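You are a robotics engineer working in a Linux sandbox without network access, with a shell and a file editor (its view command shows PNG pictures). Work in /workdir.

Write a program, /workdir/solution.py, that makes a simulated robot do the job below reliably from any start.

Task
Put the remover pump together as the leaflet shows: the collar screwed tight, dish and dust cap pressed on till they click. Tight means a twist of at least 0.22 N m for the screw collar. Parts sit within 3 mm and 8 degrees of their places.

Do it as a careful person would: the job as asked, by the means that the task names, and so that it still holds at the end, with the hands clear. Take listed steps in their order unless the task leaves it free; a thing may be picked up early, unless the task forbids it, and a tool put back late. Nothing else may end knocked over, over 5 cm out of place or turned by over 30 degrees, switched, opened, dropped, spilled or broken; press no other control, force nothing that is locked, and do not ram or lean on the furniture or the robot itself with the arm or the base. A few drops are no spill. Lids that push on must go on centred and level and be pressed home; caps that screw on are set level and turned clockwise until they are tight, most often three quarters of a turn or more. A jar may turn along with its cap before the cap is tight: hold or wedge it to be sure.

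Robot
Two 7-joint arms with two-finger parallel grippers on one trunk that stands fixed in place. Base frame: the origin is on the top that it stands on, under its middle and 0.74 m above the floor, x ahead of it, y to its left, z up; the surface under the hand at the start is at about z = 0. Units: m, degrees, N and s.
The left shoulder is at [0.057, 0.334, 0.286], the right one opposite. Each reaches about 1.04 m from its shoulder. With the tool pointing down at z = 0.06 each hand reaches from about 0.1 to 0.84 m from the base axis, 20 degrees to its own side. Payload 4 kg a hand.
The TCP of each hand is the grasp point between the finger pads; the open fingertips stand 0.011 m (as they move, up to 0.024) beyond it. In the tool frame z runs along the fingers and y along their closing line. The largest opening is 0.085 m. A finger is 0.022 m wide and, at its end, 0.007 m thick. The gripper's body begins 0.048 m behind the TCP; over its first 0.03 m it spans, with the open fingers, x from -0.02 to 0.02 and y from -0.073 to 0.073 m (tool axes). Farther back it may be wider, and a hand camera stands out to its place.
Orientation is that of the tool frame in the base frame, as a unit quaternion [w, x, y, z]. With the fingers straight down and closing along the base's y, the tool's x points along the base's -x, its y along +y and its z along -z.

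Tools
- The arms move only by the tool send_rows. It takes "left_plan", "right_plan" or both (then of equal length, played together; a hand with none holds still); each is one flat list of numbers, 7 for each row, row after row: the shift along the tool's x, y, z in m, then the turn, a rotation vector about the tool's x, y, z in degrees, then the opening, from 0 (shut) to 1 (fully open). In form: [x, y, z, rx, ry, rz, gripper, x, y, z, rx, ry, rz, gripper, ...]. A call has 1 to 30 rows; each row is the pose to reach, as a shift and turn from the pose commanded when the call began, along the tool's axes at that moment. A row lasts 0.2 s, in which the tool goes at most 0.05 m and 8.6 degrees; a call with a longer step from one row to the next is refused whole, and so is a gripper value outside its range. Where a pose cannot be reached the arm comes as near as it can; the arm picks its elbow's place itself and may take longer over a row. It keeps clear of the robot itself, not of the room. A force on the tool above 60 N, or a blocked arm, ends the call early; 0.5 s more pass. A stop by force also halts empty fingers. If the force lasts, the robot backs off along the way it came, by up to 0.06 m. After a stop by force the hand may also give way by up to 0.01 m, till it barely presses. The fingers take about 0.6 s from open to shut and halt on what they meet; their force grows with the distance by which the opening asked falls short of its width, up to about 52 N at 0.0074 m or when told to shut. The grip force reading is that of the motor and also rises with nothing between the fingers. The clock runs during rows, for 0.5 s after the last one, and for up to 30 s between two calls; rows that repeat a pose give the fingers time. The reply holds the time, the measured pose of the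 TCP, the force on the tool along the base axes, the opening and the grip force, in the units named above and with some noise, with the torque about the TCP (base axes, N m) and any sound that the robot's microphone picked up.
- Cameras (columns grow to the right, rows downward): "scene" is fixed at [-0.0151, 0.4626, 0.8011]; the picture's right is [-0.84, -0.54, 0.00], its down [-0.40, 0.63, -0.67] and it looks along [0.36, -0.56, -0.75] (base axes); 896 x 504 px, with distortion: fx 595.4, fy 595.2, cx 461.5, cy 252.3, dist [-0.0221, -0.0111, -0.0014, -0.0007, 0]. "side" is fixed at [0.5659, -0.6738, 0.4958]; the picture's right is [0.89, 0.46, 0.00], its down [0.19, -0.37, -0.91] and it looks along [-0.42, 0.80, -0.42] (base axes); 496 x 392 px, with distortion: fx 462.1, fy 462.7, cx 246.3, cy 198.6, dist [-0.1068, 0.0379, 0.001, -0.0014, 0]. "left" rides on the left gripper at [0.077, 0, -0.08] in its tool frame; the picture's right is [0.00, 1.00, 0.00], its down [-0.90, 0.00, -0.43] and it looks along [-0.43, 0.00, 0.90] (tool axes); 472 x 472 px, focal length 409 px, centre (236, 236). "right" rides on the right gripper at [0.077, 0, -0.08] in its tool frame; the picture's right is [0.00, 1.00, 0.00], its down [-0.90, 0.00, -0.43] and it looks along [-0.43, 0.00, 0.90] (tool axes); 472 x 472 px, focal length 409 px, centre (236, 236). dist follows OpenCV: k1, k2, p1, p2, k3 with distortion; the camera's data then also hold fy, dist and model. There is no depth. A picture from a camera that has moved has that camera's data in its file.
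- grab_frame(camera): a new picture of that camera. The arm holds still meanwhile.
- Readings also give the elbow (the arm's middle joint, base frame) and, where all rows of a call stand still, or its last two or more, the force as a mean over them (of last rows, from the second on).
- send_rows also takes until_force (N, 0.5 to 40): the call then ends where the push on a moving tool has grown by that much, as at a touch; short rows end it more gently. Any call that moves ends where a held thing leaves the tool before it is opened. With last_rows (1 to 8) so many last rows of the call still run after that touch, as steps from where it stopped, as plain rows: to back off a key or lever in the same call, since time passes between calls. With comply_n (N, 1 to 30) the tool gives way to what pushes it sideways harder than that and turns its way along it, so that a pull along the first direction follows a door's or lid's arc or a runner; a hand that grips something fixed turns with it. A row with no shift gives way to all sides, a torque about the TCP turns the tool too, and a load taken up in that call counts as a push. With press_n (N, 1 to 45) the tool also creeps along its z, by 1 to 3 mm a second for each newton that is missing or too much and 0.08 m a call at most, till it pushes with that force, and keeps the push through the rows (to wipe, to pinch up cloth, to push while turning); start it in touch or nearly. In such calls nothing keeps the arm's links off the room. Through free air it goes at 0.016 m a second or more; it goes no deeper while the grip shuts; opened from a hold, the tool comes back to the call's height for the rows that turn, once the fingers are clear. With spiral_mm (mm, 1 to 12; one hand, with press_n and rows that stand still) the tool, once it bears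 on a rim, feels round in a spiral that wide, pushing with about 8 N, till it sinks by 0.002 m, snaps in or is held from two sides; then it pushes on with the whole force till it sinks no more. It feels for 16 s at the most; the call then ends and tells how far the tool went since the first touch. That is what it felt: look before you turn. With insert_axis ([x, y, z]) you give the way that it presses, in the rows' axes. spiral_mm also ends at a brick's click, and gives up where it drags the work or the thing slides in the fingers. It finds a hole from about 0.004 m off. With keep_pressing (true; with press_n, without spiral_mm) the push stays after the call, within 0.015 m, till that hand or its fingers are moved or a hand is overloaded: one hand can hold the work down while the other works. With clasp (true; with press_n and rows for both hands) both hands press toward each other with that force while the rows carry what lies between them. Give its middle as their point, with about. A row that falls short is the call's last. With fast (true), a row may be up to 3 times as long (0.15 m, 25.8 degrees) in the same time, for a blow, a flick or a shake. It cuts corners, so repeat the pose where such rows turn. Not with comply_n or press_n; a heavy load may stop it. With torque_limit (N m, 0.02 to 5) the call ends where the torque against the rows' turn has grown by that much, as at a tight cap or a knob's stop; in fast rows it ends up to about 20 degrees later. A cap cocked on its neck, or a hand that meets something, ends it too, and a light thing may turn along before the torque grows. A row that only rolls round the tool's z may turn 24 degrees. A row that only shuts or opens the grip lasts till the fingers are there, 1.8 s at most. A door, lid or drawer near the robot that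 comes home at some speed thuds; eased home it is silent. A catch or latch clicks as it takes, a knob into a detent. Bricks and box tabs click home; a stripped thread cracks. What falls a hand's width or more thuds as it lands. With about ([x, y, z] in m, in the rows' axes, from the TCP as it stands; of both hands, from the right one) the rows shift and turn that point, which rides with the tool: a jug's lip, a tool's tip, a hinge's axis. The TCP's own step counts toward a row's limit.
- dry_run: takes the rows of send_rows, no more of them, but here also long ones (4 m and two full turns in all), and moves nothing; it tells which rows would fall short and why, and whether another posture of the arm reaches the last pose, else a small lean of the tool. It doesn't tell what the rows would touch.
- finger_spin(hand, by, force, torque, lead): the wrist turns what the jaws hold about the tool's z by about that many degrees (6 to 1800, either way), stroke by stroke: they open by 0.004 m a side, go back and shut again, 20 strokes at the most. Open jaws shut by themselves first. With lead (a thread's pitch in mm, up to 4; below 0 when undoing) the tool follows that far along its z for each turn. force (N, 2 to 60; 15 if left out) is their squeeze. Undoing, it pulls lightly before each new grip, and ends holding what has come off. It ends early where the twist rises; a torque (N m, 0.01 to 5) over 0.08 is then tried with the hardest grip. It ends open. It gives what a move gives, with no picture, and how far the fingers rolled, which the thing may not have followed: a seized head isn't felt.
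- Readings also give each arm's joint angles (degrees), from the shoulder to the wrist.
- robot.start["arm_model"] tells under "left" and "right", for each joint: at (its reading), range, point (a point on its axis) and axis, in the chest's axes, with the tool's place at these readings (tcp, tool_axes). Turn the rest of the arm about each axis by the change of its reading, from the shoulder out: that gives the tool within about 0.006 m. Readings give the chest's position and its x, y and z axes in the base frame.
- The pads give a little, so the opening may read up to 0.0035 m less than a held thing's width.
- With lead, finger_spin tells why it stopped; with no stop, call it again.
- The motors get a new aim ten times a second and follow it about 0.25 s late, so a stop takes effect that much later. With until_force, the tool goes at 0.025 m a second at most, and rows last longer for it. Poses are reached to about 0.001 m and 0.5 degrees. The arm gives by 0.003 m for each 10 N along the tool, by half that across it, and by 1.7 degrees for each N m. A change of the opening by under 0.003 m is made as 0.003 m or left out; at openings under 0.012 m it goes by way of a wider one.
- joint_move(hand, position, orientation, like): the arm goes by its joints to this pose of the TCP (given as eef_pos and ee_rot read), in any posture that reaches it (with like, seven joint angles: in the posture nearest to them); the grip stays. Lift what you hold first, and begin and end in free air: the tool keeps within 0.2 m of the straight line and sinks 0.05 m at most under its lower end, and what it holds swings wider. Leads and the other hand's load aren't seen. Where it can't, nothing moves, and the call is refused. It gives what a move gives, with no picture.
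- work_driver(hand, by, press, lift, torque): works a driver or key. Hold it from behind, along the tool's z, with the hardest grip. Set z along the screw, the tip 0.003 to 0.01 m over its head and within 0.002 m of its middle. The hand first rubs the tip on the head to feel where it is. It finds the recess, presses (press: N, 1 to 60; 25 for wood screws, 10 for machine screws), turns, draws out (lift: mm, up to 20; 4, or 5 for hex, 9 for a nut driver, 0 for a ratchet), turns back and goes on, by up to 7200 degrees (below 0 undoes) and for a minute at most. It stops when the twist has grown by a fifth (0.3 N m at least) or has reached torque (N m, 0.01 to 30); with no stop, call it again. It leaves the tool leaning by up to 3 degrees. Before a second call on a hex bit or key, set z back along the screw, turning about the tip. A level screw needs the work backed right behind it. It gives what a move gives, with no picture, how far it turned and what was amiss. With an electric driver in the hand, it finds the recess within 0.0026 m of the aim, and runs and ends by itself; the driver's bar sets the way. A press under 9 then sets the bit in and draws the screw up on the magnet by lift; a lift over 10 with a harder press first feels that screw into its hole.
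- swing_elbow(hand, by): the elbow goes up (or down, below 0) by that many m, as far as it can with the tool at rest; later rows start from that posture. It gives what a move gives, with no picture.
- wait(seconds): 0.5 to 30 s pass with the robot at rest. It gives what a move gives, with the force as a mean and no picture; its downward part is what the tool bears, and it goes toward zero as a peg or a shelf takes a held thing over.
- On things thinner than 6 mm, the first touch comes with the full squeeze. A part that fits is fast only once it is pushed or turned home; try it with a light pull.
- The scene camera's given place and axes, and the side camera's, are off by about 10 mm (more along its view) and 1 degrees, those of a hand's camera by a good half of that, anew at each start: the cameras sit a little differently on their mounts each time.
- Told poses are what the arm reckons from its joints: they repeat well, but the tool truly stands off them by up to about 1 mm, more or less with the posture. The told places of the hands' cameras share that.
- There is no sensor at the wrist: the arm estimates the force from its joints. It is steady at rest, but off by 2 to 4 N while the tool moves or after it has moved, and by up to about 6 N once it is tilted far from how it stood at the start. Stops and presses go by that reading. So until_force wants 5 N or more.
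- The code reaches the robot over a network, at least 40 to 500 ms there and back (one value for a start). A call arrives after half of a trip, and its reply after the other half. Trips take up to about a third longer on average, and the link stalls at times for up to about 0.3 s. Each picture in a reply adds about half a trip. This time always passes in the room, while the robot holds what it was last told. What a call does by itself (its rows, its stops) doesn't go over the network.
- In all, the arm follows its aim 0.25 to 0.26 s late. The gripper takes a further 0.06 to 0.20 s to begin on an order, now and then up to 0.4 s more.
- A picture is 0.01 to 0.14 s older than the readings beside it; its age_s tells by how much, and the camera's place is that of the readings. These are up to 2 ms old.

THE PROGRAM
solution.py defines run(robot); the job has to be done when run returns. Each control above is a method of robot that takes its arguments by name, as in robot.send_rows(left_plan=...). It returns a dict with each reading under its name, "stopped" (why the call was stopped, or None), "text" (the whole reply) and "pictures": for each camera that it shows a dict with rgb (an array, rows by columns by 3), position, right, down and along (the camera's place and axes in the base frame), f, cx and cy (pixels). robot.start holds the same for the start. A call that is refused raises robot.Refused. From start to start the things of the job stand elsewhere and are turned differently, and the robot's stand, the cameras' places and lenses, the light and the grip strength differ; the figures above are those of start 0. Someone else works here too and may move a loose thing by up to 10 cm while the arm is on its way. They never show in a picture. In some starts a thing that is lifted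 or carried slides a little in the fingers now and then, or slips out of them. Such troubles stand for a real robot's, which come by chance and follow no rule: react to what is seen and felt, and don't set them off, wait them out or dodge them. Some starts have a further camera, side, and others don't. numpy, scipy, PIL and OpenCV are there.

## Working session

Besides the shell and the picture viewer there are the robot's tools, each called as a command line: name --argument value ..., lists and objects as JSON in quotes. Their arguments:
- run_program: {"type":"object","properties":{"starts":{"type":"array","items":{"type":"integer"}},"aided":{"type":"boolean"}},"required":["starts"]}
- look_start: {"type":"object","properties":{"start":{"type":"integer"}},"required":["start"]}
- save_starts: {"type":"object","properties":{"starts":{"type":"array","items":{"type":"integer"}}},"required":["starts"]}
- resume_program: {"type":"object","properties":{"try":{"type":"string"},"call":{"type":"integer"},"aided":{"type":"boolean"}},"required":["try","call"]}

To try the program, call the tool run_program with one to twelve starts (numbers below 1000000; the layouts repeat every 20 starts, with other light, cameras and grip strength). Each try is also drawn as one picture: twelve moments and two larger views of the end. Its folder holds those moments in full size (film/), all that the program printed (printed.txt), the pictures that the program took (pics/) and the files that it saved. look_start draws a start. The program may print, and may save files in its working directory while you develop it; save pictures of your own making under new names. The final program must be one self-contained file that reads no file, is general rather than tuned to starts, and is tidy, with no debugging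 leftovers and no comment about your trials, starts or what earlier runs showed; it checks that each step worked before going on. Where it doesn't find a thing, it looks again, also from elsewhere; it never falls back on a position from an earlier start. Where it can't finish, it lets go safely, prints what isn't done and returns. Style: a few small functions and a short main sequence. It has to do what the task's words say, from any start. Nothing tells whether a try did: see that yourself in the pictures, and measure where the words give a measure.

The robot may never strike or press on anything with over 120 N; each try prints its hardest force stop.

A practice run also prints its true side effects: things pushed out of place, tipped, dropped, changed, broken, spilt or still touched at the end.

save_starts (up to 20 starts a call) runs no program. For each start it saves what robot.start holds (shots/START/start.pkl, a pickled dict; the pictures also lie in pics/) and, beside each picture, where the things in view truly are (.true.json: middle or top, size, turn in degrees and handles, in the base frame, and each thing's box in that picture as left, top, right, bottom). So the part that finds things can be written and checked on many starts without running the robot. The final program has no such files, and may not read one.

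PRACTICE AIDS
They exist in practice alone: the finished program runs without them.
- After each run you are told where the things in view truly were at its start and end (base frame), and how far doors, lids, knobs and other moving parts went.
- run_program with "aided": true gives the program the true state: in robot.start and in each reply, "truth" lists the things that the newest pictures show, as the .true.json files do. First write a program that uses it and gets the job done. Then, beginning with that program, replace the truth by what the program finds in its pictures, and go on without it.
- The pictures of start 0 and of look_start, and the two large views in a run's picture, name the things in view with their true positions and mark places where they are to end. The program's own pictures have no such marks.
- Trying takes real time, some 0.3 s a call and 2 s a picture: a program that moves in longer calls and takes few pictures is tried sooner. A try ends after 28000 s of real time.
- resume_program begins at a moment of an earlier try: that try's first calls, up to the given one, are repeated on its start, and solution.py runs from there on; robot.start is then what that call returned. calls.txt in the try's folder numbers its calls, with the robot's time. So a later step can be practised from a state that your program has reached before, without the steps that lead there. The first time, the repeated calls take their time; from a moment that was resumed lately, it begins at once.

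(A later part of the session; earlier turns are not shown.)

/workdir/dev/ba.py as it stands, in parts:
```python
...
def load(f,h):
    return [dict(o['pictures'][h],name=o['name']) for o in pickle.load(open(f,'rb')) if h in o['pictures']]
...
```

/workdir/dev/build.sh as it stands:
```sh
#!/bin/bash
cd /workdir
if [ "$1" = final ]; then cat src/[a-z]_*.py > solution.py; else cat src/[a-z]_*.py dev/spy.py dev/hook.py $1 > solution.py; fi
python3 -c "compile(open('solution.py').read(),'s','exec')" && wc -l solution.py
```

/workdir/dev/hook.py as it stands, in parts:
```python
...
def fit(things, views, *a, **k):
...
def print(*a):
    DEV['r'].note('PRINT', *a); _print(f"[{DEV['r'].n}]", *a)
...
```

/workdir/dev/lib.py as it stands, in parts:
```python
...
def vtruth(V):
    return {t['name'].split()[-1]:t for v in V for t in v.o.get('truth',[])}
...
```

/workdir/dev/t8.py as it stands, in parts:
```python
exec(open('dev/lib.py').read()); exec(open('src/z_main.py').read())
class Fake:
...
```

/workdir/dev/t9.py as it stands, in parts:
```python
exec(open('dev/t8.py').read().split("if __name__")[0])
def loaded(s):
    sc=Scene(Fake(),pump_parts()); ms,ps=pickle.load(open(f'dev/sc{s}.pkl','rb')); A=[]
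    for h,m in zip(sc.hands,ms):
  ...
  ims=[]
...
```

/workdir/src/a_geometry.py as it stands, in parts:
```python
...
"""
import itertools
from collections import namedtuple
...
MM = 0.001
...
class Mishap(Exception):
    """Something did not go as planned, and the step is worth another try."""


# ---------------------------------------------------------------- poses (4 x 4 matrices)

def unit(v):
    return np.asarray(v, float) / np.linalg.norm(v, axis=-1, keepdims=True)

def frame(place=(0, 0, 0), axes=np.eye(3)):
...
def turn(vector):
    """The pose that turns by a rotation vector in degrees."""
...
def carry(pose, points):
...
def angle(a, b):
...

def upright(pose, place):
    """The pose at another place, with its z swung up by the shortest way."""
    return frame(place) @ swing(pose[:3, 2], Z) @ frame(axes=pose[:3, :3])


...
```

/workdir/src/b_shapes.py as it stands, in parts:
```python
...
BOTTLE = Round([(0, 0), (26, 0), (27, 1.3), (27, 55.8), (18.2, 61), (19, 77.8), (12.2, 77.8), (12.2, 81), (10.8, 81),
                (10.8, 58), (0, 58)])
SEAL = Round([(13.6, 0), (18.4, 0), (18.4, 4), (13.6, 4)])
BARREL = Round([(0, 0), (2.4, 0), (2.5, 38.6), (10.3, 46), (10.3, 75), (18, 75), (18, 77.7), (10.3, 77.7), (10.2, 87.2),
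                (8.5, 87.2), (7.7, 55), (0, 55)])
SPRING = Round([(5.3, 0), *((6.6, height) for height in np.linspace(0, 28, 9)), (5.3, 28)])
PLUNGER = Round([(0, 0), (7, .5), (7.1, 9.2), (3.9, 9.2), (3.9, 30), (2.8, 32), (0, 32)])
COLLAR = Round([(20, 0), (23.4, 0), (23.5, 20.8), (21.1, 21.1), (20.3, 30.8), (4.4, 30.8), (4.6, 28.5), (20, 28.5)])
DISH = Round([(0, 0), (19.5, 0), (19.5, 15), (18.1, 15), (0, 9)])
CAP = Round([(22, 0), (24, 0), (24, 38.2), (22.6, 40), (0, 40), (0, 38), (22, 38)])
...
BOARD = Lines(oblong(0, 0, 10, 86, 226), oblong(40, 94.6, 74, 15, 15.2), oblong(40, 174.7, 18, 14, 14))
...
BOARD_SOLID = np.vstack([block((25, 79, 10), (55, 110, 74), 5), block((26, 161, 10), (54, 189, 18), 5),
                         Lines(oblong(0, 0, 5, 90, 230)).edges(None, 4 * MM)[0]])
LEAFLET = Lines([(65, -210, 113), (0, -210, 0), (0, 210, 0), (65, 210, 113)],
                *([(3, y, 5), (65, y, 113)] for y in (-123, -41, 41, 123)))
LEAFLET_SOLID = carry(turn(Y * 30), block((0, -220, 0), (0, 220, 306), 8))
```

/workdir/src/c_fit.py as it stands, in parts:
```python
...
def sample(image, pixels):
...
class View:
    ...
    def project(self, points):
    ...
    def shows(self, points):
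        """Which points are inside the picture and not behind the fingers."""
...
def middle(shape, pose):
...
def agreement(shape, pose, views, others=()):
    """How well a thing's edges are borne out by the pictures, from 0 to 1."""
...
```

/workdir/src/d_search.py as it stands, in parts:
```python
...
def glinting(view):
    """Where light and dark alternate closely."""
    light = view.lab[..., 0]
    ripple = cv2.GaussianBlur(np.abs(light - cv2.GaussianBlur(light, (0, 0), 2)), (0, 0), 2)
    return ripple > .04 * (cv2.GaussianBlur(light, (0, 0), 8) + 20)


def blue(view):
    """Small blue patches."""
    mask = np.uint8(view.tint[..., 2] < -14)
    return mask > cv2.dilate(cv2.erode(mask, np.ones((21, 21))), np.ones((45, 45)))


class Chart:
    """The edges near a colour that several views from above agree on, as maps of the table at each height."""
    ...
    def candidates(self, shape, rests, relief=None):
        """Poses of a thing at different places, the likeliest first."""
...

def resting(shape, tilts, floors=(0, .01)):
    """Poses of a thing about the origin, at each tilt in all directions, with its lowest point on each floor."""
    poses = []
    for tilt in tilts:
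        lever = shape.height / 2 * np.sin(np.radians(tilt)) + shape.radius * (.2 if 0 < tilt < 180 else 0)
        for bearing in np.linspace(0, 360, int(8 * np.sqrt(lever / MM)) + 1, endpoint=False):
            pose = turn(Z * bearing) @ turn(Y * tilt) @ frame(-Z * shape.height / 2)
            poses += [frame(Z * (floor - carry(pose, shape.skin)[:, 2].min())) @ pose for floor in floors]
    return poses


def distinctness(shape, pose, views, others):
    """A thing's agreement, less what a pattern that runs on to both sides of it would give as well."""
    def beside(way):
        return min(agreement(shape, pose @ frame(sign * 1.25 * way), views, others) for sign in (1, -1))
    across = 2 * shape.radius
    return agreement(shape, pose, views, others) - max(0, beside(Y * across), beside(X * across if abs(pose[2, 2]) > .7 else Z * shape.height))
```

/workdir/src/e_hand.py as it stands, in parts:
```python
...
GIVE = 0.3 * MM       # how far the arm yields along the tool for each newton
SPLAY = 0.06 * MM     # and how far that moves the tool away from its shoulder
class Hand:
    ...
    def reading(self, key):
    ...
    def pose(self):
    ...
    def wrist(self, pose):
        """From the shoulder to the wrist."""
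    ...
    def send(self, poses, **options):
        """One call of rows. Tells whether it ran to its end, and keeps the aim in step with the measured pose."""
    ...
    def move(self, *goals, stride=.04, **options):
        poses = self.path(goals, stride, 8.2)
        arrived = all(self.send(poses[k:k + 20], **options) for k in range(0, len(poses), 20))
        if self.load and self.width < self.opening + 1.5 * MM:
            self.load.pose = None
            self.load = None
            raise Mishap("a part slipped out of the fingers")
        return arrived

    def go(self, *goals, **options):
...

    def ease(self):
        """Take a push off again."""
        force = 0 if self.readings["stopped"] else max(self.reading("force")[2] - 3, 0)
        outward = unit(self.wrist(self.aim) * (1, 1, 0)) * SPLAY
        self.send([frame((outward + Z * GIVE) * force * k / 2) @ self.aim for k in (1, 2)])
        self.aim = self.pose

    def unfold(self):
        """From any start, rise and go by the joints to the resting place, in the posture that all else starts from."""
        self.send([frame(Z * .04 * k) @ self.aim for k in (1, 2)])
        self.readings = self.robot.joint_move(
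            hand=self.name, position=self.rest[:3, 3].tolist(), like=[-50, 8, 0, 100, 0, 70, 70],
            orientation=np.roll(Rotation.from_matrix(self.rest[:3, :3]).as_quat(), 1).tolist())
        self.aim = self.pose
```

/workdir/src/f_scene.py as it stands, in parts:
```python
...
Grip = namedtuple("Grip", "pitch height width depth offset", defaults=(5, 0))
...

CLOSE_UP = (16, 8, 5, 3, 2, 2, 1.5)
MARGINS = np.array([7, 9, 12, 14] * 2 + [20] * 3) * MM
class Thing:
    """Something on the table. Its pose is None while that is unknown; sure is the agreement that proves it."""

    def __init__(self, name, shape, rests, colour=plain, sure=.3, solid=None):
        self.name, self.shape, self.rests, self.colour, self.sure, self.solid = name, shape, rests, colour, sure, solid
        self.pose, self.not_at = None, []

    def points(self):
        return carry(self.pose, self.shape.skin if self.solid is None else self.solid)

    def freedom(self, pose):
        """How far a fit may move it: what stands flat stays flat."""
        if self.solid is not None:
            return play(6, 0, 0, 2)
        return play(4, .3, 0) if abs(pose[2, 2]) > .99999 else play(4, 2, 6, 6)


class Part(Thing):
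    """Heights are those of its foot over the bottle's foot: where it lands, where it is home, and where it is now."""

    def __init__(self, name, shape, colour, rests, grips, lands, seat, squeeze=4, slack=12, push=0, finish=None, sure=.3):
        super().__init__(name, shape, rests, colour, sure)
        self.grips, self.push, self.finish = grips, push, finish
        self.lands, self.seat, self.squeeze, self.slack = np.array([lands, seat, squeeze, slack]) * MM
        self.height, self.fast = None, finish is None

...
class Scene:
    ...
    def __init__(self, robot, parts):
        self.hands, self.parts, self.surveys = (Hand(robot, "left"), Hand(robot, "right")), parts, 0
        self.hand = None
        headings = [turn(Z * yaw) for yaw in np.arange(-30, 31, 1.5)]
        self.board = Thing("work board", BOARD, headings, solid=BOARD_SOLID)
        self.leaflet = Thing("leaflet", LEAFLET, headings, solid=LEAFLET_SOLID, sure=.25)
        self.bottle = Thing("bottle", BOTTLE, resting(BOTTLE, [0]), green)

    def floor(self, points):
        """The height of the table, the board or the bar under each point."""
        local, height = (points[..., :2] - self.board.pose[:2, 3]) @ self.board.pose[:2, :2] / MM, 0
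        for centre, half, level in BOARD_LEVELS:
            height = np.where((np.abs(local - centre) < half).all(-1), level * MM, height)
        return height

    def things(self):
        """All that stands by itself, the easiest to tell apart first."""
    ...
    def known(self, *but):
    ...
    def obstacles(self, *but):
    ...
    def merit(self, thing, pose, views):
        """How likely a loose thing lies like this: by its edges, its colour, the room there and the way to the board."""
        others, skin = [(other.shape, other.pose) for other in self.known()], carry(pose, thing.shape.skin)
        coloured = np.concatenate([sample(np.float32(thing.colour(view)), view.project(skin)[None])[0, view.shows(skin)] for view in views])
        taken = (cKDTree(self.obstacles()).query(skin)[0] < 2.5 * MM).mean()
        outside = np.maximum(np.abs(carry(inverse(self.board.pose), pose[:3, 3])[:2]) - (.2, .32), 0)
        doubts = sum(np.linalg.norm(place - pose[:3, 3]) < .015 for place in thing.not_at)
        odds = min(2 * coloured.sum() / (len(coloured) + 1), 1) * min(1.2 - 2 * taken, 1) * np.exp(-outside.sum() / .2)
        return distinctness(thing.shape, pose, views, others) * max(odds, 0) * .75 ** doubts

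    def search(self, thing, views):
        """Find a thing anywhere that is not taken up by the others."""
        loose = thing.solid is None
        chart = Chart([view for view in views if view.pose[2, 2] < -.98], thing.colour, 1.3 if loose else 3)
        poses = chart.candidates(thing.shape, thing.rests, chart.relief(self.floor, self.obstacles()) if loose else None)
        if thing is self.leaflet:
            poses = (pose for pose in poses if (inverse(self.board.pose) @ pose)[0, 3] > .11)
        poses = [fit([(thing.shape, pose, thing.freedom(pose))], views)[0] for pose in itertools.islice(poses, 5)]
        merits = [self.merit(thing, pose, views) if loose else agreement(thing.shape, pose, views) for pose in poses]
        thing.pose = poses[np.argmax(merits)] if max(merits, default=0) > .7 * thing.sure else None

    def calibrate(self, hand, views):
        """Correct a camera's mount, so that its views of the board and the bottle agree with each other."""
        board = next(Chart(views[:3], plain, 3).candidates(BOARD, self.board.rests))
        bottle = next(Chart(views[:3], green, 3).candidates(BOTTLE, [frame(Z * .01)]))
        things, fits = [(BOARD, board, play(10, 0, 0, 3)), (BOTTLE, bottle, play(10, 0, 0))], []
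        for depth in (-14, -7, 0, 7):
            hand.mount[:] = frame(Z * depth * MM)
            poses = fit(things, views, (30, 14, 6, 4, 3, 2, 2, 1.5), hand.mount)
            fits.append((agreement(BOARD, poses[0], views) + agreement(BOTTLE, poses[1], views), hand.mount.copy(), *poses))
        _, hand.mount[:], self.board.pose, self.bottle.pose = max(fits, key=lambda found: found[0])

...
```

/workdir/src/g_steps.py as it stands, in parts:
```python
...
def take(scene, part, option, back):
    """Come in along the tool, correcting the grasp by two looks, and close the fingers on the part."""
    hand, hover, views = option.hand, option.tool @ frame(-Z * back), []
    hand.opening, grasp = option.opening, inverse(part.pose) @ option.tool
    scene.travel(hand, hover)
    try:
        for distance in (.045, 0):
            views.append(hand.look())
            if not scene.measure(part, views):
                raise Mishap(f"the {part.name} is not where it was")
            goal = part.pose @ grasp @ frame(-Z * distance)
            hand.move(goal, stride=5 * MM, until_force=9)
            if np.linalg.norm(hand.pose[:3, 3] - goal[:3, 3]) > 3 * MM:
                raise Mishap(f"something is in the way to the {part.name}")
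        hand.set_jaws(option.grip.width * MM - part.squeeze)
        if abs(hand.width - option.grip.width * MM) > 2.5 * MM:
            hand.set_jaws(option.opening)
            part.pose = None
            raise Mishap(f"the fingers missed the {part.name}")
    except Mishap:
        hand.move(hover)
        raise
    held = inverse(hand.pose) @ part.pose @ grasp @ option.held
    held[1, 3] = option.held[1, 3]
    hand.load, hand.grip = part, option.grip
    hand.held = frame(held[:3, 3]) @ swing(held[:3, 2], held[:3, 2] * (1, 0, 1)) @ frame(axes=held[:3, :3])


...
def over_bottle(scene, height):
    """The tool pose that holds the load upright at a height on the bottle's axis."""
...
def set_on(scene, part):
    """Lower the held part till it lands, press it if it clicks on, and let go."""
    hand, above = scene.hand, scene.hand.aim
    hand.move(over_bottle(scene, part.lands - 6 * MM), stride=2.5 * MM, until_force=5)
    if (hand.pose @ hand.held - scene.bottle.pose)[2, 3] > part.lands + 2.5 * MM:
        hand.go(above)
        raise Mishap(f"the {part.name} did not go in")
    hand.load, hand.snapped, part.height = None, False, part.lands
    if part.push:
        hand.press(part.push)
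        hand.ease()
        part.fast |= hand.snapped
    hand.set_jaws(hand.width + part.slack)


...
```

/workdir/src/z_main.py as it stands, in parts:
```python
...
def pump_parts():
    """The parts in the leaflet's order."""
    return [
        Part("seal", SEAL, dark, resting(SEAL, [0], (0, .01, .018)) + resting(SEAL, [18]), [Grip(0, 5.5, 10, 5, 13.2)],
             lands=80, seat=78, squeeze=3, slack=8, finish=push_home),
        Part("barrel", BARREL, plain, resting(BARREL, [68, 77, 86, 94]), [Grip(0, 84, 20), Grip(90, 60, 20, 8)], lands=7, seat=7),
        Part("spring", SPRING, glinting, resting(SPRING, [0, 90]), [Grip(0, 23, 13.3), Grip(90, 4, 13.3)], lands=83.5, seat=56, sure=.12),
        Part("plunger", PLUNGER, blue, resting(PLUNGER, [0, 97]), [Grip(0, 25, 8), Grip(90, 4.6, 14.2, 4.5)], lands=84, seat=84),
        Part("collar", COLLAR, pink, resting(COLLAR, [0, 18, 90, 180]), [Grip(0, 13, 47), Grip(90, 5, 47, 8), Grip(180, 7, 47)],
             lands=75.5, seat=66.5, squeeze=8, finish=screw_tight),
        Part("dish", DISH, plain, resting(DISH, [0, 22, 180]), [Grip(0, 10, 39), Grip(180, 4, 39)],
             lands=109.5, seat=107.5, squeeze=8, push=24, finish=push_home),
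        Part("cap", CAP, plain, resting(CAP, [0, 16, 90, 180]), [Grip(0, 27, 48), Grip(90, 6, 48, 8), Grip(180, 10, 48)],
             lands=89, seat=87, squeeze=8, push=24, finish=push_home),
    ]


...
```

View /workdir/v/a.png

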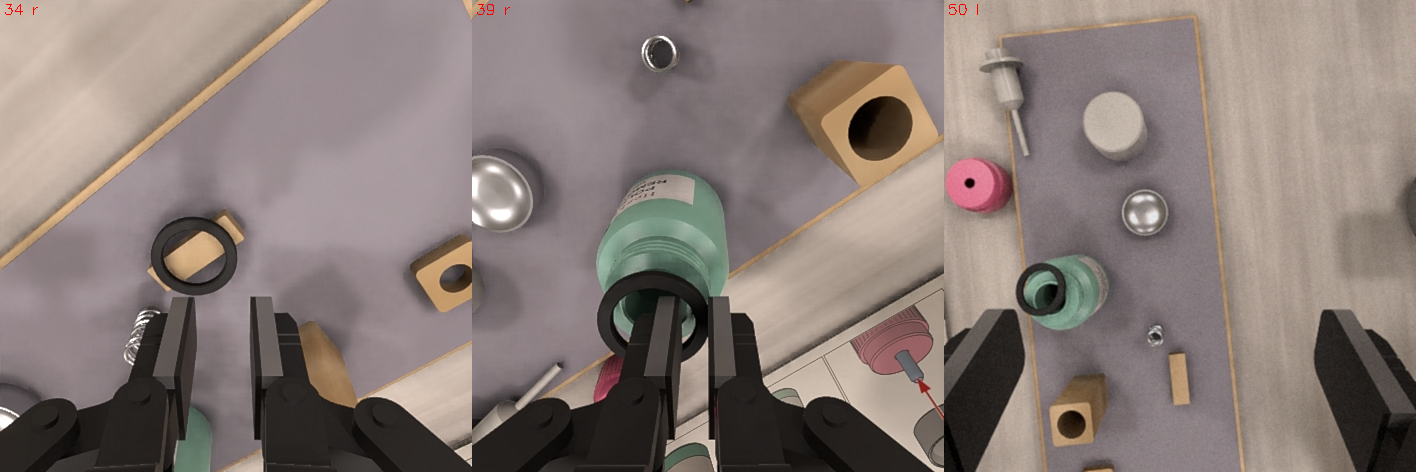

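```bash
cd /workdir && python3 - <<'E'
def sub(f,*pairs):
    s=open(f).read()
    for a,b in zip(pairs[::2],pairs[1::2]):
        if isinstance(a,tuple):
            i=s.index(a[0]); j=s.index(a[1],i) if a[1] else len(s); s=s[:i]+b+s[j:]
        else:
            assert s.count(a)==1,(f,a,s.count(a)); s=s.replace(a,b)
    open(f,'w').write(s)
import inspect
open('dev/ed.py','w').write('''def sub(f,*pairs):
    f='/workdir/src/'+f
    s=open(f).read()
    for a,b in zip(pairs[::2],pairs[1::2]):
        if isinstance(a,tuple):
            i=s.index(a[0]); j=s.index(a[1],i) if a[1] else len(s); s=s[:i]+b+s[j:]
        else:
            assert s.count(a)==1,(f,a,s.count(a)); s=s.replace(a,b)
    open(f,'w').write(s)
''')
E
python3 - <<'E'
exec(open('/workdir/dev/ed.py').read())
sub('a_geometry.py','''    """Something did not go as planned, and the step is worth another try."""
''','''    """Something did not go as planned, and the step is worth another try."""


class Slip(Mishap):
    """A part has left the fingers."""
''')
sub('d_search.py',('def resting(','def distinctness'),'''def resting(shape, tilt, floors=(0, .01)):
    """Poses of a thing about the origin, tilted in all directions, with its lowest point on each floor."""
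    lever = shape.height / 2 * np.sin(np.radians(tilt)) + shape.radius * (.2 if 0 < tilt < 180 else 0)
    bearings = np.linspace(0, 360, int(8 * np.sqrt(lever / MM)) + 1, endpoint=False)
    poses = [turn(Z * bearing) @ turn(Y * tilt) @ frame(-Z * shape.height / 2) for bearing in bearings]
    return [frame(Z * (floor - carry(pose, shape.skin)[:, 2].min())) @ pose for pose in poses for floor in floors]


''')
sub('e_hand.py','raise Mishap("a part slipped out of the fingers")','raise Slip("it slipped out of the fingers")',
('    def ease(self)','    def unfold'),'''    def ease(self):
        """Take a push off again."""
        way = unit(self.wrist(self.aim) * (1, 1, 0)) * SPLAY + Z * GIVE
        for _ in range(4):
            if self.readings["stopped"] or self.reading("force")[2] < 5:
                break
            self.send([frame(way * self.reading("force")[2] * share) @ self.aim for share in (.5, 1, 1)])
        self.aim = self.pose

''')
sub('f_scene.py',
'''    """Something on the table. Its pose is None while that is unknown; sure is the agreement that proves it."""

    def __init__(self, name, shape, rests, colour=plain, sure=.3, solid=None):
        self.name, self.shape, self.rests, self.colour, self.sure, self.solid = name, shape, rests, colour, sure, solid
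''','''    """Something that rests at one of some tilts. Its pose is None while unknown; sure is the agreement that proves it."""

    def __init__(self, name, shape, colour=plain, tilts=(0,), sure=.3, solid=None):
        self.name, self.shape, self.colour, self.tilts, self.sure, self.solid = name, shape, colour, tilts, sure, solid
''',
'def __init__(self, name, shape, colour, rests, grips,','def __init__(self, name, shape, colour, tilts, grips,',
'super().__init__(name, shape, rests, colour, sure)','super().__init__(name, shape, colour, tilts, sure)',
'self.height, self.fast = None, finish is None','self.height, self.fast, self.handled = None, finish is None, False',
('        headings = [','    def floor'),'''        self.board = Thing("work board", BOARD, solid=BOARD_SOLID)
        self.leaflet = Thing("leaflet", LEAFLET, solid=LEAFLET_SOLID, sure=.25)
        self.bottle = Thing("bottle", BOTTLE, green)

''',
'CLOSE_UP = (','HEADINGS = [turn(Z * yaw) for yaw in np.arange(-30, 31, 1.5)]\nCLOSE_UP = (',
'candidates(BOARD, self.board.rests)','candidates(BOARD, HEADINGS)',
('    def search(self','    def calibrate'),'''    def guesses(self, thing, chart):
        """The likeliest poses of a thing: on the table in each way that it rests and, once handled, on the bottle."""
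        if thing.solid is not None:
            poses = chart.candidates(thing.shape, HEADINGS)
            yield from itertools.islice((pose for pose in poses if thing is self.board or (pose - self.board.pose)[0, 3] > .11), 5)
            return
        relief = chart.relief(self.floor, self.obstacles())
        for tilt in thing.tilts:
            yield from itertools.islice(chart.candidates(thing.shape, resting(thing.shape, tilt, (0, .01, .018)), relief), 3)
        for tilt in (3, 16) if thing in self.parts and thing.handled and self.bottle.pose is not None else ():
            poses = chart.candidates(thing.shape, resting(thing.shape, tilt, self.bottle.pose[2, 3] + thing.lands + np.array([0, .004])))
            yield from itertools.islice((pose for pose in poses if np.hypot(*(pose - self.bottle.pose)[:2, 3]) < .025), 1)

    def search(self, thing, views):
        """Find a thing anywhere that is not taken up by the others."""
        chart = Chart([view for view in views if view.pose[2, 2] < -.98], thing.colour, 1.3 if thing.solid is None else 3)
        poses = [fit([(thing.shape, pose, thing.freedom(pose))], views)[0] for pose in self.guesses(thing, chart)]
        merits = [self.merit(thing, pose, views) if thing.solid is None else agreement(thing.shape, pose, views) for pose in poses]
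        thing.pose = poses[np.argmax(merits)] if max(merits, default=0) > .7 * thing.sure else None

''',
'return distinctness(thing.shape, pose, views, others) * max(odds, 0) * .75 ** doubts','return distinctness(thing.shape, pose, views, others) * max(odds, 0) * .75 ** doubts + .03 * is_flat(pose)',
'if abs(pose[2, 2]) > .99999 else','if is_flat(pose) else')
sub('a_geometry.py','def upright(pose, place):','''def is_flat(pose):
    return abs(pose[2, 2]) > .99999


def upright(pose, place):''')
sub('z_main.py',('        Part("seal"','    ]'),'''        Part("seal", SEAL, dark, (0, 18), [Grip(0, 5.5, 10, 5, 13.2)], lands=80, seat=78, squeeze=3, slack=8, finish=push_home),
        Part("barrel", BARREL, plain, (72, 80, 92), [Grip(0, 84, 20), Grip(90, 60, 20, 8)], lands=7, seat=7),
        Part("spring", SPRING, glinting, (0, 90), [Grip(0, 23, 13.3), Grip(90, 4, 13.3)], lands=83.5, seat=56, sure=.12),
        Part("plunger", PLUNGER, blue, (0, 97), [Grip(0, 25, 8), Grip(90, 4.6, 14.2, 4.5)], lands=84, seat=84),
        Part("collar", COLLAR, pink, (0, 18, 90, 180), [Grip(0, 13, 47), Grip(90, 5, 47, 8), Grip(180, 7, 47)],
             lands=75.5, seat=66.5, squeeze=8, finish=screw_tight),
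        Part("dish", DISH, plain, (0, 22, 180), [Grip(0, 10, 39), Grip(180, 4, 39)],
             lands=109.5, seat=107.5, squeeze=8, push=24, finish=push_home),
        Part("cap", CAP, plain, (0, 16, 90, 180), [Grip(0, 27, 48), Grip(90, 6, 48, 8), Grip(180, 10, 48)],
             lands=89, seat=87, squeeze=8, push=24, finish=push_home),
''')
sub('g_steps.py','    hand.load, hand.grip = part, option.grip','    hand.load, hand.grip, part.handled = part, option.grip, True',
('    hand, above = scene.hand, scene.hand.aim','    if part.push:'),'''    hand, above = scene.hand, scene.hand.aim
    with contextlib.suppress(Slip):
        hand.move(over_bottle(scene, part.lands - 6 * MM), stride=2.5 * MM, until_force=5)
    if hand.load and (hand.pose @ hand.held - scene.bottle.pose)[2, 3] > part.lands + 2.5 * MM:
        hand.go(above)
        raise Mishap(f"the {part.name} did not go in")
    holding, hand.load, hand.snapped, part.height = hand.load is part, None, False, part.lands
''','    if part.push:','    if part.push and holding:',
'''    hand.ease()
    part.fast = True
''','''    hand.ease()
    hand.move(frame(Z * .01) @ hand.aim)
    part.fast = True
''')
sub('a_geometry.py','import itertools','import contextlib\nimport itertools')
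E
python3 - <<'E'
import json,glob
for s in range(20):
    T={}
    for f in glob.glob(f'/workdir/shots/{s}/pics/*.true.json'):
        for t in json.load(open(f))['things']: T[t['name'].split()[-1]]=t
    print(s,T['barrel']['tilt'],round(T['barrel']['centre'][2]*1e3),end=' | ')
E
cd /workdir; (python3 dev/t8.py 0 > /tmp/a0 2>&1 & python3 dev/t8.py 1 > /tmp/a1 2>&1; wait); cat /tmp/a0 /tmp/a1
```

```text
0 76 19 | 1 85 15 | 2 78 11 | 3 78 21 | 4 78 21 | 5 83 24 | 6 79 11 | 7 85 15 | 8 78 20 | 9 78 21 | 10 92 19 | 11 78 11 | 12 86 16 | 13 76 19 | 14 78 11 | 15 86 15 | 16 76 19 | 17 79 11 | 18 78 11 | 19 94 20 | 21 31s 6s [-0.14  0.48 -0.11] [ 0.05 -0.55  0.1 ]
    board 0.2/0.82 bottle 0.7/0.70 leaflet 2.1/0.72 collar 1.3/0.66 seal 0.5/0.77 plunger 0.5/0.61 cap 0.5/0.78 barrel 1.1/0.54 dish 0.7/0.79 spring 0.5/0.50
26 30s 4s [-0.04  0.54  0.04] [-0.6   0.95 -0.72]
    board 0.6/0.82 bottle 0.3/0.71 leaflet 1.1/0.65 collar 0.6/0.73 seal 0.6/0.81 plunger 0.1/0.64 cap 0.8/0.70 barrel 1.2/0.57 dish 0.7/0.77 spring 181.4/0.26
28 30s 3s [-0.02 -0.12 -0.12] [-0.34 -0.14 -0.16]
    board 0.6/0.84 bottle 0.9/0.68 leaflet 1.5/0.59 collar 1.2/0.76 seal 0.6/0.76 plunger 1.5/0.46 cap 0.9/0.72 barrel 1.3/0.70 dish 1.4/0.69 spring 1.1/0.44
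30 28s 4s [0.03 0.12 0.  ] [ 0.02 -0.22  0.11]
    board 1.1/0.80 bottle 1.0/0.68 leaflet 1.7/0.61 collar 1.7/0.77 seal 0.9/0.75 plunger 1.5/0.63 cap 1.3/0.70 barrel 1.1/0.63 dish 1.7/0.54 spring 1.0/0.37
36 28s 5s [0.31 0.7  0.  ] [1.48 0.28 0.07]
    board 0.7/0.71 bottle 1.0/0.68 leaflet 2.0/0.73 collar 1.4/0.64 seal 0.5/0.76 plunger 1.9/0.56 cap 1.4/0.68 barrel 2.2/0.52 dish 0.7/0.80 spring 0.4/0.45
23 31s 6s [-0.08  0.35 -0.06] [ 0.79 -0.06  0.03]
    board 0.8/0.81 bottle 0.7/0.70 leaflet 2.4/0.73 collar 0.7/0.75 seal 0.8/0.77 plunger 0.8/0.57 cap 0.3/0.79 barrel 1.3/0.63 dish 0.9/0.77 spring 0.4/0.44
27 30s 3s [ 0.03  0.32 -0.09] [-0.35  0.45  0.23]
    board 1.0/0.74 bottle 0.4/0.73 leaflet 1.4/0.73 collar 0.6/0.78 seal 0.3/0.81 plunger 0.5/0.66 cap 0.4/0.70 barrel 1.0/0.63 dish 0.7/0.78 spring 1.2/0.46
29 29s 3s [ 0.18  0.53 -0.04] [ 0.33  0.19 -0.46]
    board 1.0/0.79 bottle 1.2/0.69 leaflet 2.0/0.70 collar 1.0/0.71 seal 0.8/0.76 plunger 1.0/0.67 cap 1.3/0.71 barrel 1.0/0.60 dish 1.4/0.60 spring 0.9/0.44
33 29s 4s [-0.04  0.17  0.15] [-0.43  0.25  0.37]
    board 0.6/0.77 bottle 0.7/0.70 leaflet 1.9/0.60 collar 1.2/0.71 seal 0.8/0.76 plunger 1.3/0.62 cap 1.0/0.73 barrel 0.2/0.62 dish 1.9/0.68 spring 0.2/0.45
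37 28s 5s [-0.07  0.19  0.09] [-0.07 -0.04  0.31]
    board 0.7/0.82 bottle 1.1/0.73 leaflet 1.8/0.66 collar 1.2/0.77 seal 1.0/0.77 plunger 0.5/0.61 cap 1.1/0.76 barrel 0.5/0.61 dish 0.9/0.67 spring 80.9/0.26
```

```bash
cd /workdir && cat > dev/t10.py <<'E'
exec(open('dev/t9.py').read().split("\nif __name__")[0])
for s in STARTS[int(sys.argv[1])::2]:
    sc,A=loaded(s); T=vtruth(A); t=[t for t in sc.things() if t.name=='spring'][0]; t.pose=None
    def cov(t,p):
        sk=carry(p,t.shape.skin); return np.concatenate([sample(np.float32(t.colour(v)),v.project(sk)[None])[0,v.shows(sk)] for v in A]).mean()
    print(s,*['%s %.2f'%(o.name,cov(o,o.pose)) for o in sc.known() if o.colour is not plain])
    chart=Chart([v for v in A if v.pose[2,2]<-.98],t.colour,1.3)
    oth=[(o.shape,o.pose) for o in sc.known()]
    for p in sc.guesses(t,chart):
        p=fit([(t.shape,p,t.freedom(p))],A)[0]; c=middle(t.shape,p); m=sc.merit(t,p,A); e=np.linalg.norm(c-T['spring']['centre'])*1e3
        if m>.08: print('   ',np.round(c*1e3),'tilt %.0f err %.0f agr %.2f dist %.2f cov %.2f merit %.2f'%(angle(p[:3,2],Z),e,agreement(t.shape,p,A,oth),distinctness(t.shape,p,A,oth),cov(t,p),m))
E
(python3 dev/t10.py 0 > /tmp/a0 2>&1 & python3 dev/t10.py 1 > /tmp/a1 2>&1; wait); cat /tmp/a0 /tmp/a1
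```

```text
21 bottle 0.81 collar 0.96 seal 0.87 plunger 0.84
    [297. 127.  24.] tilt 0 err 0 agr 0.48 dist 0.48 cov 0.99 merit 0.51
    [315. 254.  32.] tilt 0 err 128 agr 0.29 dist 0.29 cov 0.82 merit 0.32
    [244. 166.  23.] tilt 92 err 66 agr 0.27 dist 0.14 cov 0.76 merit 0.12
    [314. 251.  24.] tilt 90 err 125 agr 0.32 dist 0.25 cov 0.79 merit 0.21
26 bottle 0.84 collar 0.96 seal 0.88 plunger 0.98
    [305. 203.  32.] tilt 0 err 181 agr 0.23 dist 0.23 cov 0.79 merit 0.26
    [304. 215.  32.] tilt 0 err 193 agr 0.11 dist 0.11 cov 0.64 merit 0.14
    [304. 202.  25.] tilt 94 err 179 agr 0.29 dist 0.25 cov 0.78 merit 0.22
    [343.  29.   8.] tilt 94 err 4 agr 0.34 dist 0.22 cov 0.87 merit 0.22
28 bottle 0.85 collar 0.95 seal 0.87 plunger 0.84
    [280. 198.  24.] tilt 0 err 1 agr 0.42 dist 0.41 cov 0.96 merit 0.44
    [ 223. -193.   24.] tilt 0 err 394 agr 0.36 dist 0.36 cov 0.73 merit 0.36
    [287. 226.  32.] tilt 0 err 30 agr 0.30 dist 0.30 cov 0.88 merit 0.31
    [198. 153.  23.] tilt 91 err 94 agr 0.25 dist 0.15 cov 0.76 merit 0.13
    [ 215. -197.   17.] tilt 90 err 399 agr 0.23 dist 0.15 cov 0.61 merit 0.09
    [285. 226.  24.] tilt 89 err 30 agr 0.33 dist 0.23 cov 0.86 merit 0.18
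30 bottle 0.84 collar 0.97 seal 0.88 plunger 0.91
    [292. 129.  32.] tilt 0 err 322 agr 0.24 dist 0.24 cov 0.76 merit 0.27
    [ 381. -179.   14.] tilt 0 err 1 agr 0.34 dist 0.34 cov 0.87 merit 0.37
    [ 331. -278.   32.] tilt 0 err 113 agr 0.15 dist 0.15 cov 0.41 merit 0.15
    [212.  46.  25.] tilt 87 err 282 agr 0.24 dist 0.13 cov 0.74 merit 0.12
    [292. 131.  24.] tilt 88 err 323 agr 0.30 dist 0.24 cov 0.73 merit 0.18
36 bottle 0.82 collar 0.97 seal 0.83 plunger 0.84
    [283.   8.  24.] tilt 0 err 0 agr 0.42 dist 0.42 cov 0.95 merit 0.45
    [327. 219.  32.] tilt 0 err 216 agr 0.31 dist 0.31 cov 0.77 merit 0.34
    [327. 219.  24.] tilt 91 err 216 agr 0.26 dist 0.21 cov 0.73 merit 0.18
23 bottle 0.87 collar 0.93 seal 0.82 plunger 0.93
    [277. 112.  24.] tilt 0 err 0 agr 0.41 dist 0.41 cov 0.93 merit 0.44
    [328. 243.  32.] tilt 0 err 140 agr 0.35 dist 0.35 cov 0.79 merit 0.38
    [279.   8.  32.] tilt 0 err 104 agr 0.19 dist 0.19 cov 0.31 merit 0.14
    [259. 152.  26.] tilt 89 err 44 agr 0.19 dist 0.17 cov 0.70 merit 0.16
    [327. 245.  25.] tilt 92 err 142 agr 0.36 dist 0.28 cov 0.71 merit 0.24
27 bottle 0.87 collar 0.98 seal 0.89 plunger 0.99
    [356. 137.  24.] tilt 0 err 1 agr 0.43 dist 0.43 cov 1.00 merit 0.46
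    [312. 227.  32.] tilt 0 err 101 agr 0.32 dist 0.32 cov 0.89 merit 0.35
    [310. 224.  25.] tilt 90 err 99 agr 0.27 dist 0.22 cov 0.83 merit 0.22
    [246.  27.  23.] tilt 92 err 155 agr 0.16 dist 0.16 cov 0.47 merit 0.09
29 bottle 0.83 collar 0.93 seal 0.87 plunger 0.87
    [313. 122.  32.] tilt 0 err 170 agr 0.24 dist 0.24 cov 0.80 merit 0.27
    [401. -23.  14.] tilt 0 err 1 agr 0.41 dist 0.41 cov 0.95 merit 0.44
    [235.  41.  24.] tilt 89 err 178 agr 0.22 dist 0.13 cov 0.74 merit 0.11
    [313. 124.  24.] tilt 88 err 171 agr 0.29 dist 0.25 cov 0.78 merit 0.20
    [ 272. -296.   25.] tilt 91 err 303 agr 0.31 dist 0.28 cov 0.59 merit 0.26
33 bottle 0.86 collar 0.97 seal 0.87 plunger 0.86
    [273. 133.  32.] tilt 0 err 174 agr 0.26 dist 0.26 cov 0.69 merit 0.29
    [202. -26.  24.] tilt 0 err 0 agr 0.41 dist 0.41 cov 0.89 merit 0.44
    [ 220. -295.   24.] tilt 0 err 269 agr 0.12 dist 0.12 cov 0.48 merit 0.13
    [186.  56.  26.] tilt 87 err 84 agr 0.21 dist 0.09 cov 0.72 merit 0.09
    [272. 133.  24.] tilt 87 err 174 agr 0.31 dist 0.29 cov 0.64 merit 0.23
37 bottle 0.88 collar 0.96 seal 0.88 plunger 0.93
    [276. 143.  32.] tilt 0 err 81 agr 0.23 dist 0.23 cov 0.71 merit 0.26
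    [198.  61.  32.] tilt 0 err 143 agr 0.09 dist 0.09 cov 0.75 merit 0.11
    [190.  65.  25.] tilt 84 err 149 agr 0.24 dist 0.13 cov 0.73 merit 0.11
    [275. 144.  23.] tilt 87 err 80 agr 0.30 dist 0.24 cov 0.68 merit 0.17
    [331.  94.   6.] tilt 94 err 4 agr 0.30 dist 0.13 cov 0.89 merit 0.13
```

```bash
cd /workdir && python3 - <<'E'
exec(open('/workdir/dev/ed.py').read())
sub('d_search.py',('    light = view.lab[..., 0]','def blue'),'''    light, box = view.lab[..., 0], np.ones((5, 5))
    ripple = cv2.morphologyEx(light, cv2.MORPH_CLOSE, box) - cv2.morphologyEx(light, cv2.MORPH_OPEN, box)
    return cv2.GaussianBlur(ripple, (0, 0), 1.5) > .08 * (cv2.GaussianBlur(light, (0, 0), 8) + 20)


''','def resting(shape, tilt, floors=(0, .01)):','def resting(shape, tilt, floors):')
sub('f_scene.py','''        relief = chart.relief(self.floor, self.obstacles())
''','''        relief, floors = chart.relief(self.floor, self.obstacles()), (0, .01, .018) if thing.shape is SEAL else (0, .01)
''','resting(thing.shape, tilt, (0, .01, .018))','resting(thing.shape, tilt, floors)',
'min(2 * coloured.sum() / (len(coloured) + 1), 1)','min(1.5 * coloured.sum() / (len(coloured) + 1), 1)')
E
sed -i 's/if m>.08/if m>.05/' dev/t10.py
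(python3 dev/t10.py 0 > /tmp/a0 2>&1 & python3 dev/t10.py 1 > /tmp/a1 2>&1; wait); cat /tmp/a0 /tmp/a1 | grep -v bottle
```

```text
    [297. 127.  24.] tilt 0 err 0 agr 0.48 dist 0.48 cov 0.97 merit 0.51
    [199. 292.  24.] tilt 0 err 192 agr 0.13 dist 0.13 cov 0.15 merit 0.06
    [343.  29.   8.] tilt 94 err 4 agr 0.34 dist 0.22 cov 0.80 merit 0.22
    [280. 198.  24.] tilt 0 err 1 agr 0.42 dist 0.41 cov 0.92 merit 0.44
    [ 223. -193.   24.] tilt 0 err 394 agr 0.36 dist 0.36 cov 0.33 merit 0.19
    [ 209. -189.   24.] tilt 0 err 393 agr 0.05 dist 0.05 cov 0.32 merit 0.05
    [ 381. -179.   14.] tilt 0 err 1 agr 0.34 dist 0.34 cov 0.74 merit 0.37
    [283.   8.  24.] tilt 0 err 0 agr 0.42 dist 0.42 cov 0.87 merit 0.45
    [277. 112.  24.] tilt 0 err 0 agr 0.41 dist 0.41 cov 0.88 merit 0.44
    [356. 137.  24.] tilt 0 err 1 agr 0.43 dist 0.43 cov 0.99 merit 0.46
    [401. -23.  14.] tilt 0 err 1 agr 0.41 dist 0.41 cov 0.86 merit 0.44
    [246. 392.  14.] tilt 0 err 442 agr 0.12 dist 0.08 cov 0.35 merit 0.05
    [348. 160.  16.] tilt 89 err 190 agr 0.32 dist 0.29 cov 0.26 merit 0.11
    [348. 155.  15.] tilt 92 err 185 agr 0.32 dist 0.29 cov 0.25 merit 0.11
    [273. 397.   7.] tilt 90 err 438 agr 0.37 dist 0.18 cov 0.55 merit 0.08
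    [202. -26.  24.] tilt 0 err 0 agr 0.41 dist 0.41 cov 0.74 merit 0.44
    [ 220. -295.   24.] tilt 0 err 269 agr 0.12 dist 0.12 cov 0.32 merit 0.08
    [ 342. -203.   24.] tilt 0 err 226 agr 0.12 dist 0.10 cov 0.15 merit 0.05
    [ 225. -281.   17.] tilt 88 err 256 agr 0.32 dist 0.20 cov 0.41 merit 0.10
    [326.  96.  14.] tilt 0 err 11 agr 0.10 dist 0.10 cov 0.66 merit 0.12
    [331.  94.   6.] tilt 94 err 4 agr 0.30 dist 0.13 cov 0.84 merit 0.13
    [ 166. -300.   17.] tilt 90 err 429 agr 0.27 dist 0.23 cov 0.36 merit 0.07
```

```bash
cd /workdir && python3 - <<'E'
exec(open('/workdir/dev/ed.py').read())
sub('d_search.py',"others) - max(0, beside(Y * across), beside(X * across if abs(pose[2, 2]) > .7 else Z * shape.height))","others) - pattern / 2",
"    across = 2 * shape.radius\n","    across = 2 * shape.radius\n    pattern = max(0, beside(Y * across), beside(X * across if abs(pose[2, 2]) > .7 else Z * shape.height))\n",
"less what a pattern that runs on to both sides of it would give as well","marked down where a pattern runs on to both sides of it")
sub('f_scene.py',('        odds = min(','    def guesses'),'''        odds = min(coloured.sum() / (.8 * len(coloured) + 1), 1) ** 2 * np.clip(1.2 - 2 * taken, 0, 1) * np.exp(-outside.sum() / .2)
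        return distinctness(thing.shape, pose, views, others) * odds * .75 ** doubts * (1.06 if is_flat(pose) else 1)

''','max(merits, default=0) > .7 * thing.sure','max(merits, default=0) > thing.sure / 2')
E
dev/build.sh
```

```text
1138 solution.py
```

run_program --starts '[0,7,22]' --aided true

```text
start 0: the program ran to its end; ended at 511 s after 319 calls; force stops 0; side effects: none; picture: runs/024_start0/film.png
truly, at the start (base frame, m): neck seal middle [0.236, 0.081, 0.02], turned -83.0 degrees; pump barrel middle [0.25, 0.212, 0.019], turned 69.0 degrees; coil spring middle [0.274, -0.05, 0.024], turned 60.0 degrees; pump plunger middle [0.226, 0.16, 0.026], turned -83.0 degrees; screw collar middle [0.381, 0.103, 0.021], turned 92.0 degrees; pump dish middle [0.256, 0.0, 0.018], turned 13.0 degrees; dust cap middle [0.309, -0.107, 0.03], turned 167.0 degrees; ribbon reel middle [0.618, -0.286, 0.015], turned 7.0 degrees; remover pump leaflet middle [0.538, 0.005, 0.133], turned -82.0 degrees; ribbon reel middle [0.594, -0.42, 0.015], turned 7.0 degrees; pump bottle middle [0.326, 0.001, 0.051], turned -83.0 degrees; wrapping paper pack middle [0.522, 0.458, 0.016], turned -80.0 degrees; small work board middle [0.286, -0.004, 0.037], turned -83.0 degrees
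truly, at the end (base frame, m): neck seal middle [0.331, 0.005, 0.09], turned -94.0 degrees; pump barrel middle [0.331, 0.005, 0.06], turned -170.0 degrees; coil spring middle [0.332, 0.004, 0.08], turned 55.0 degrees; pump plunger middle [0.331, 0.005, 0.11], turned -91.0 degrees; screw collar middle [0.331, 0.005, 0.092], turned 76.0 degrees; pump dish middle [0.331, 0.005, 0.125], turned 9.0 degrees; dust cap middle [0.331, 0.005, 0.117], turned 167.0 degrees; purple shorts middle [0.204, 0.539, 0.038], its own corners (two of the hem, then the upper outer ends) [[0.199, 0.493, 0.005], [0.328, 0.518, 0.005], [0.313, 0.621, 0.01], [0.163, 0.628, 0.006]], the middle of its top edge [0.277, 0.568, 0.005], 18% lying open; washing tub middle [0.224, 0.548, 0.043], turned 7.0 degrees; hand towel middle [0.379, -0.893, 0.15], its own corners [[0.28, -1.124, 0.142], [0.288, -1.122, 0.148], [0.293, -1.124, 0.154], [0.284, -1.107, 0.16]], 26% lying open; wrapping paper pack middle [0.522, 0.458, 0.016], turned -80.0 degrees
[129] plunger: no hand can reach there
[253] dish: the fingers missed the dish
[319] The pump is assembled.

start 7: the program ran to its end; ended at 436 s after 267 calls; force stops 0; side effects: none; picture: runs/024_start7/film.png
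truly, at the start (base frame, m): neck seal middle [0.232, 0.141, 0.02], turned -89.0 degrees; pump barrel middle [0.395, 0.228, 0.015], turned 60.0 degrees; coil spring middle [0.356, 0.136, 0.024], turned -123.0 degrees; pump plunger middle [0.235, 0.079, 0.026], turned 78.0 degrees; screw collar middle [0.353, -0.029, 0.025], turned 39.0 degrees; pump dish middle [0.24, 0.025, 0.018], turned 29.0 degrees; dust cap middle [0.271, -0.163, 0.03], turned -104.0 degrees; remover pump leaflet middle [0.543, 0.055, 0.133], turned -89.0 degrees; pump bottle middle [0.313, 0.052, 0.051], turned -89.0 degrees; ribbon reel middle [0.572, -0.265, 0.015], turned 1.0 degrees; small work board middle [0.273, 0.051, 0.037], turned -89.0 degrees; ribbon reel middle [0.534, -0.396, 0.015], turned 1.0 degrees; wrapping paper pack middle [0.558, 0.485, 0.016], turned -86.0 degrees
truly, at the end (base frame, m): neck seal middle [0.317, 0.052, 0.09], turned -95.0 degrees; pump barrel middle [0.317, 0.052, 0.06], turned -126.0 degrees; coil spring middle [0.316, 0.052, 0.08], turned -122.0 degrees; pump plunger middle [0.317, 0.052, 0.11], turned 81.0 degrees; screw collar middle [0.317, 0.051, 0.092], turned 24.0 degrees; pump dish middle [0.317, 0.052, 0.125], turned 32.0 degrees; dust cap middle [0.317, 0.051, 0.117], turned -104.0 degrees; hand towel middle [0.269, -0.843, 0.15], its own corners [[0.145, -1.062, 0.142], [0.154, -1.06, 0.148], [0.158, -1.063, 0.154], [0.151, -1.045, 0.16]], 26% lying open; purple shorts middle [0.251, 0.6, 0.038], its own corners (two of the hem, then the upper outer ends) [[0.241, 0.554, 0.005], [0.372, 0.565, 0.005], [0.368, 0.669, 0.01], [0.22, 0.693, 0.006]], the middle of its top edge [0.326, 0.621, 0.005], 18% lying open; washing tub middle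 [0.272, 0.606, 0.043], turned 1.0 degrees; wrapping paper pack middle [0.558, 0.485, 0.016], turned -86.0 degrees
[252] cap: the cap did not go in
[267] The pump is assembled.

start 22: the program ran to its end; ended at 442 s after 287 calls; force stops 0; side effects: none; picture: runs/024_start22/film.png
truly, at the start (base frame, m): neck seal middle [0.277, 0.102, 0.02], turned -90.0 degrees; pump barrel middle [0.439, 0.015, 0.011], turned -146.0 degrees; coil spring middle [0.304, 0.158, 0.024], turned -167.0 degrees; pump plunger middle [0.299, 0.236, 0.026], turned -6.0 degrees; screw collar middle [0.433, 0.137, 0.015], turned -6.0 degrees; pump dish middle [0.276, -0.078, 0.018], turned -90.0 degrees; dust cap middle [0.333, -0.159, 0.03], turned 48.0 degrees; remover pump leaflet middle [0.579, 0.006, 0.133], turned -91.0 degrees; pump bottle middle [0.358, 0.012, 0.051], turned -90.0 degrees; small work board middle [0.318, 0.012, 0.037], turned -90.0 degrees; ribbon reel middle [0.615, -0.306, 0.015], turned 0.0 degrees
truly, at the end (base frame, m): neck seal middle [0.365, 0.011, 0.09], turned -96.0 degrees; pump barrel middle [0.365, 0.012, 0.06], turned -169.0 degrees; coil spring middle [0.364, 0.011, 0.08], turned -164.0 degrees; pump plunger middle [0.365, 0.011, 0.11], turned -21.0 degrees; screw collar middle [0.365, 0.011, 0.092], turned -25.0 degrees; pump dish middle [0.365, 0.011, 0.125], turned -94.0 degrees; dust cap middle [0.365, 0.011, 0.117], turned 43.0 degrees; purple shorts middle [0.298, 0.561, 0.038], its own corners (two of the hem, then the upper outer ends) [[0.288, 0.515, 0.005], [0.418, 0.525, 0.005], [0.416, 0.629, 0.01], [0.267, 0.654, 0.006]], the middle of its top edge [0.374, 0.581, 0.005], 18% lying open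; hand towel middle [0.309, -0.883, 0.15], its own corners [[0.184, -1.1, 0.142], [0.193, -1.099, 0.148], [0.197, -1.102, 0.154], [0.19, -1.084, 0.16]], 26% lying open; washing tub middle [0.319, 0.567, 0.043], turned 0.0 degrees
[261] cap: the cap did not go in
[287] The pump is assembled.
```

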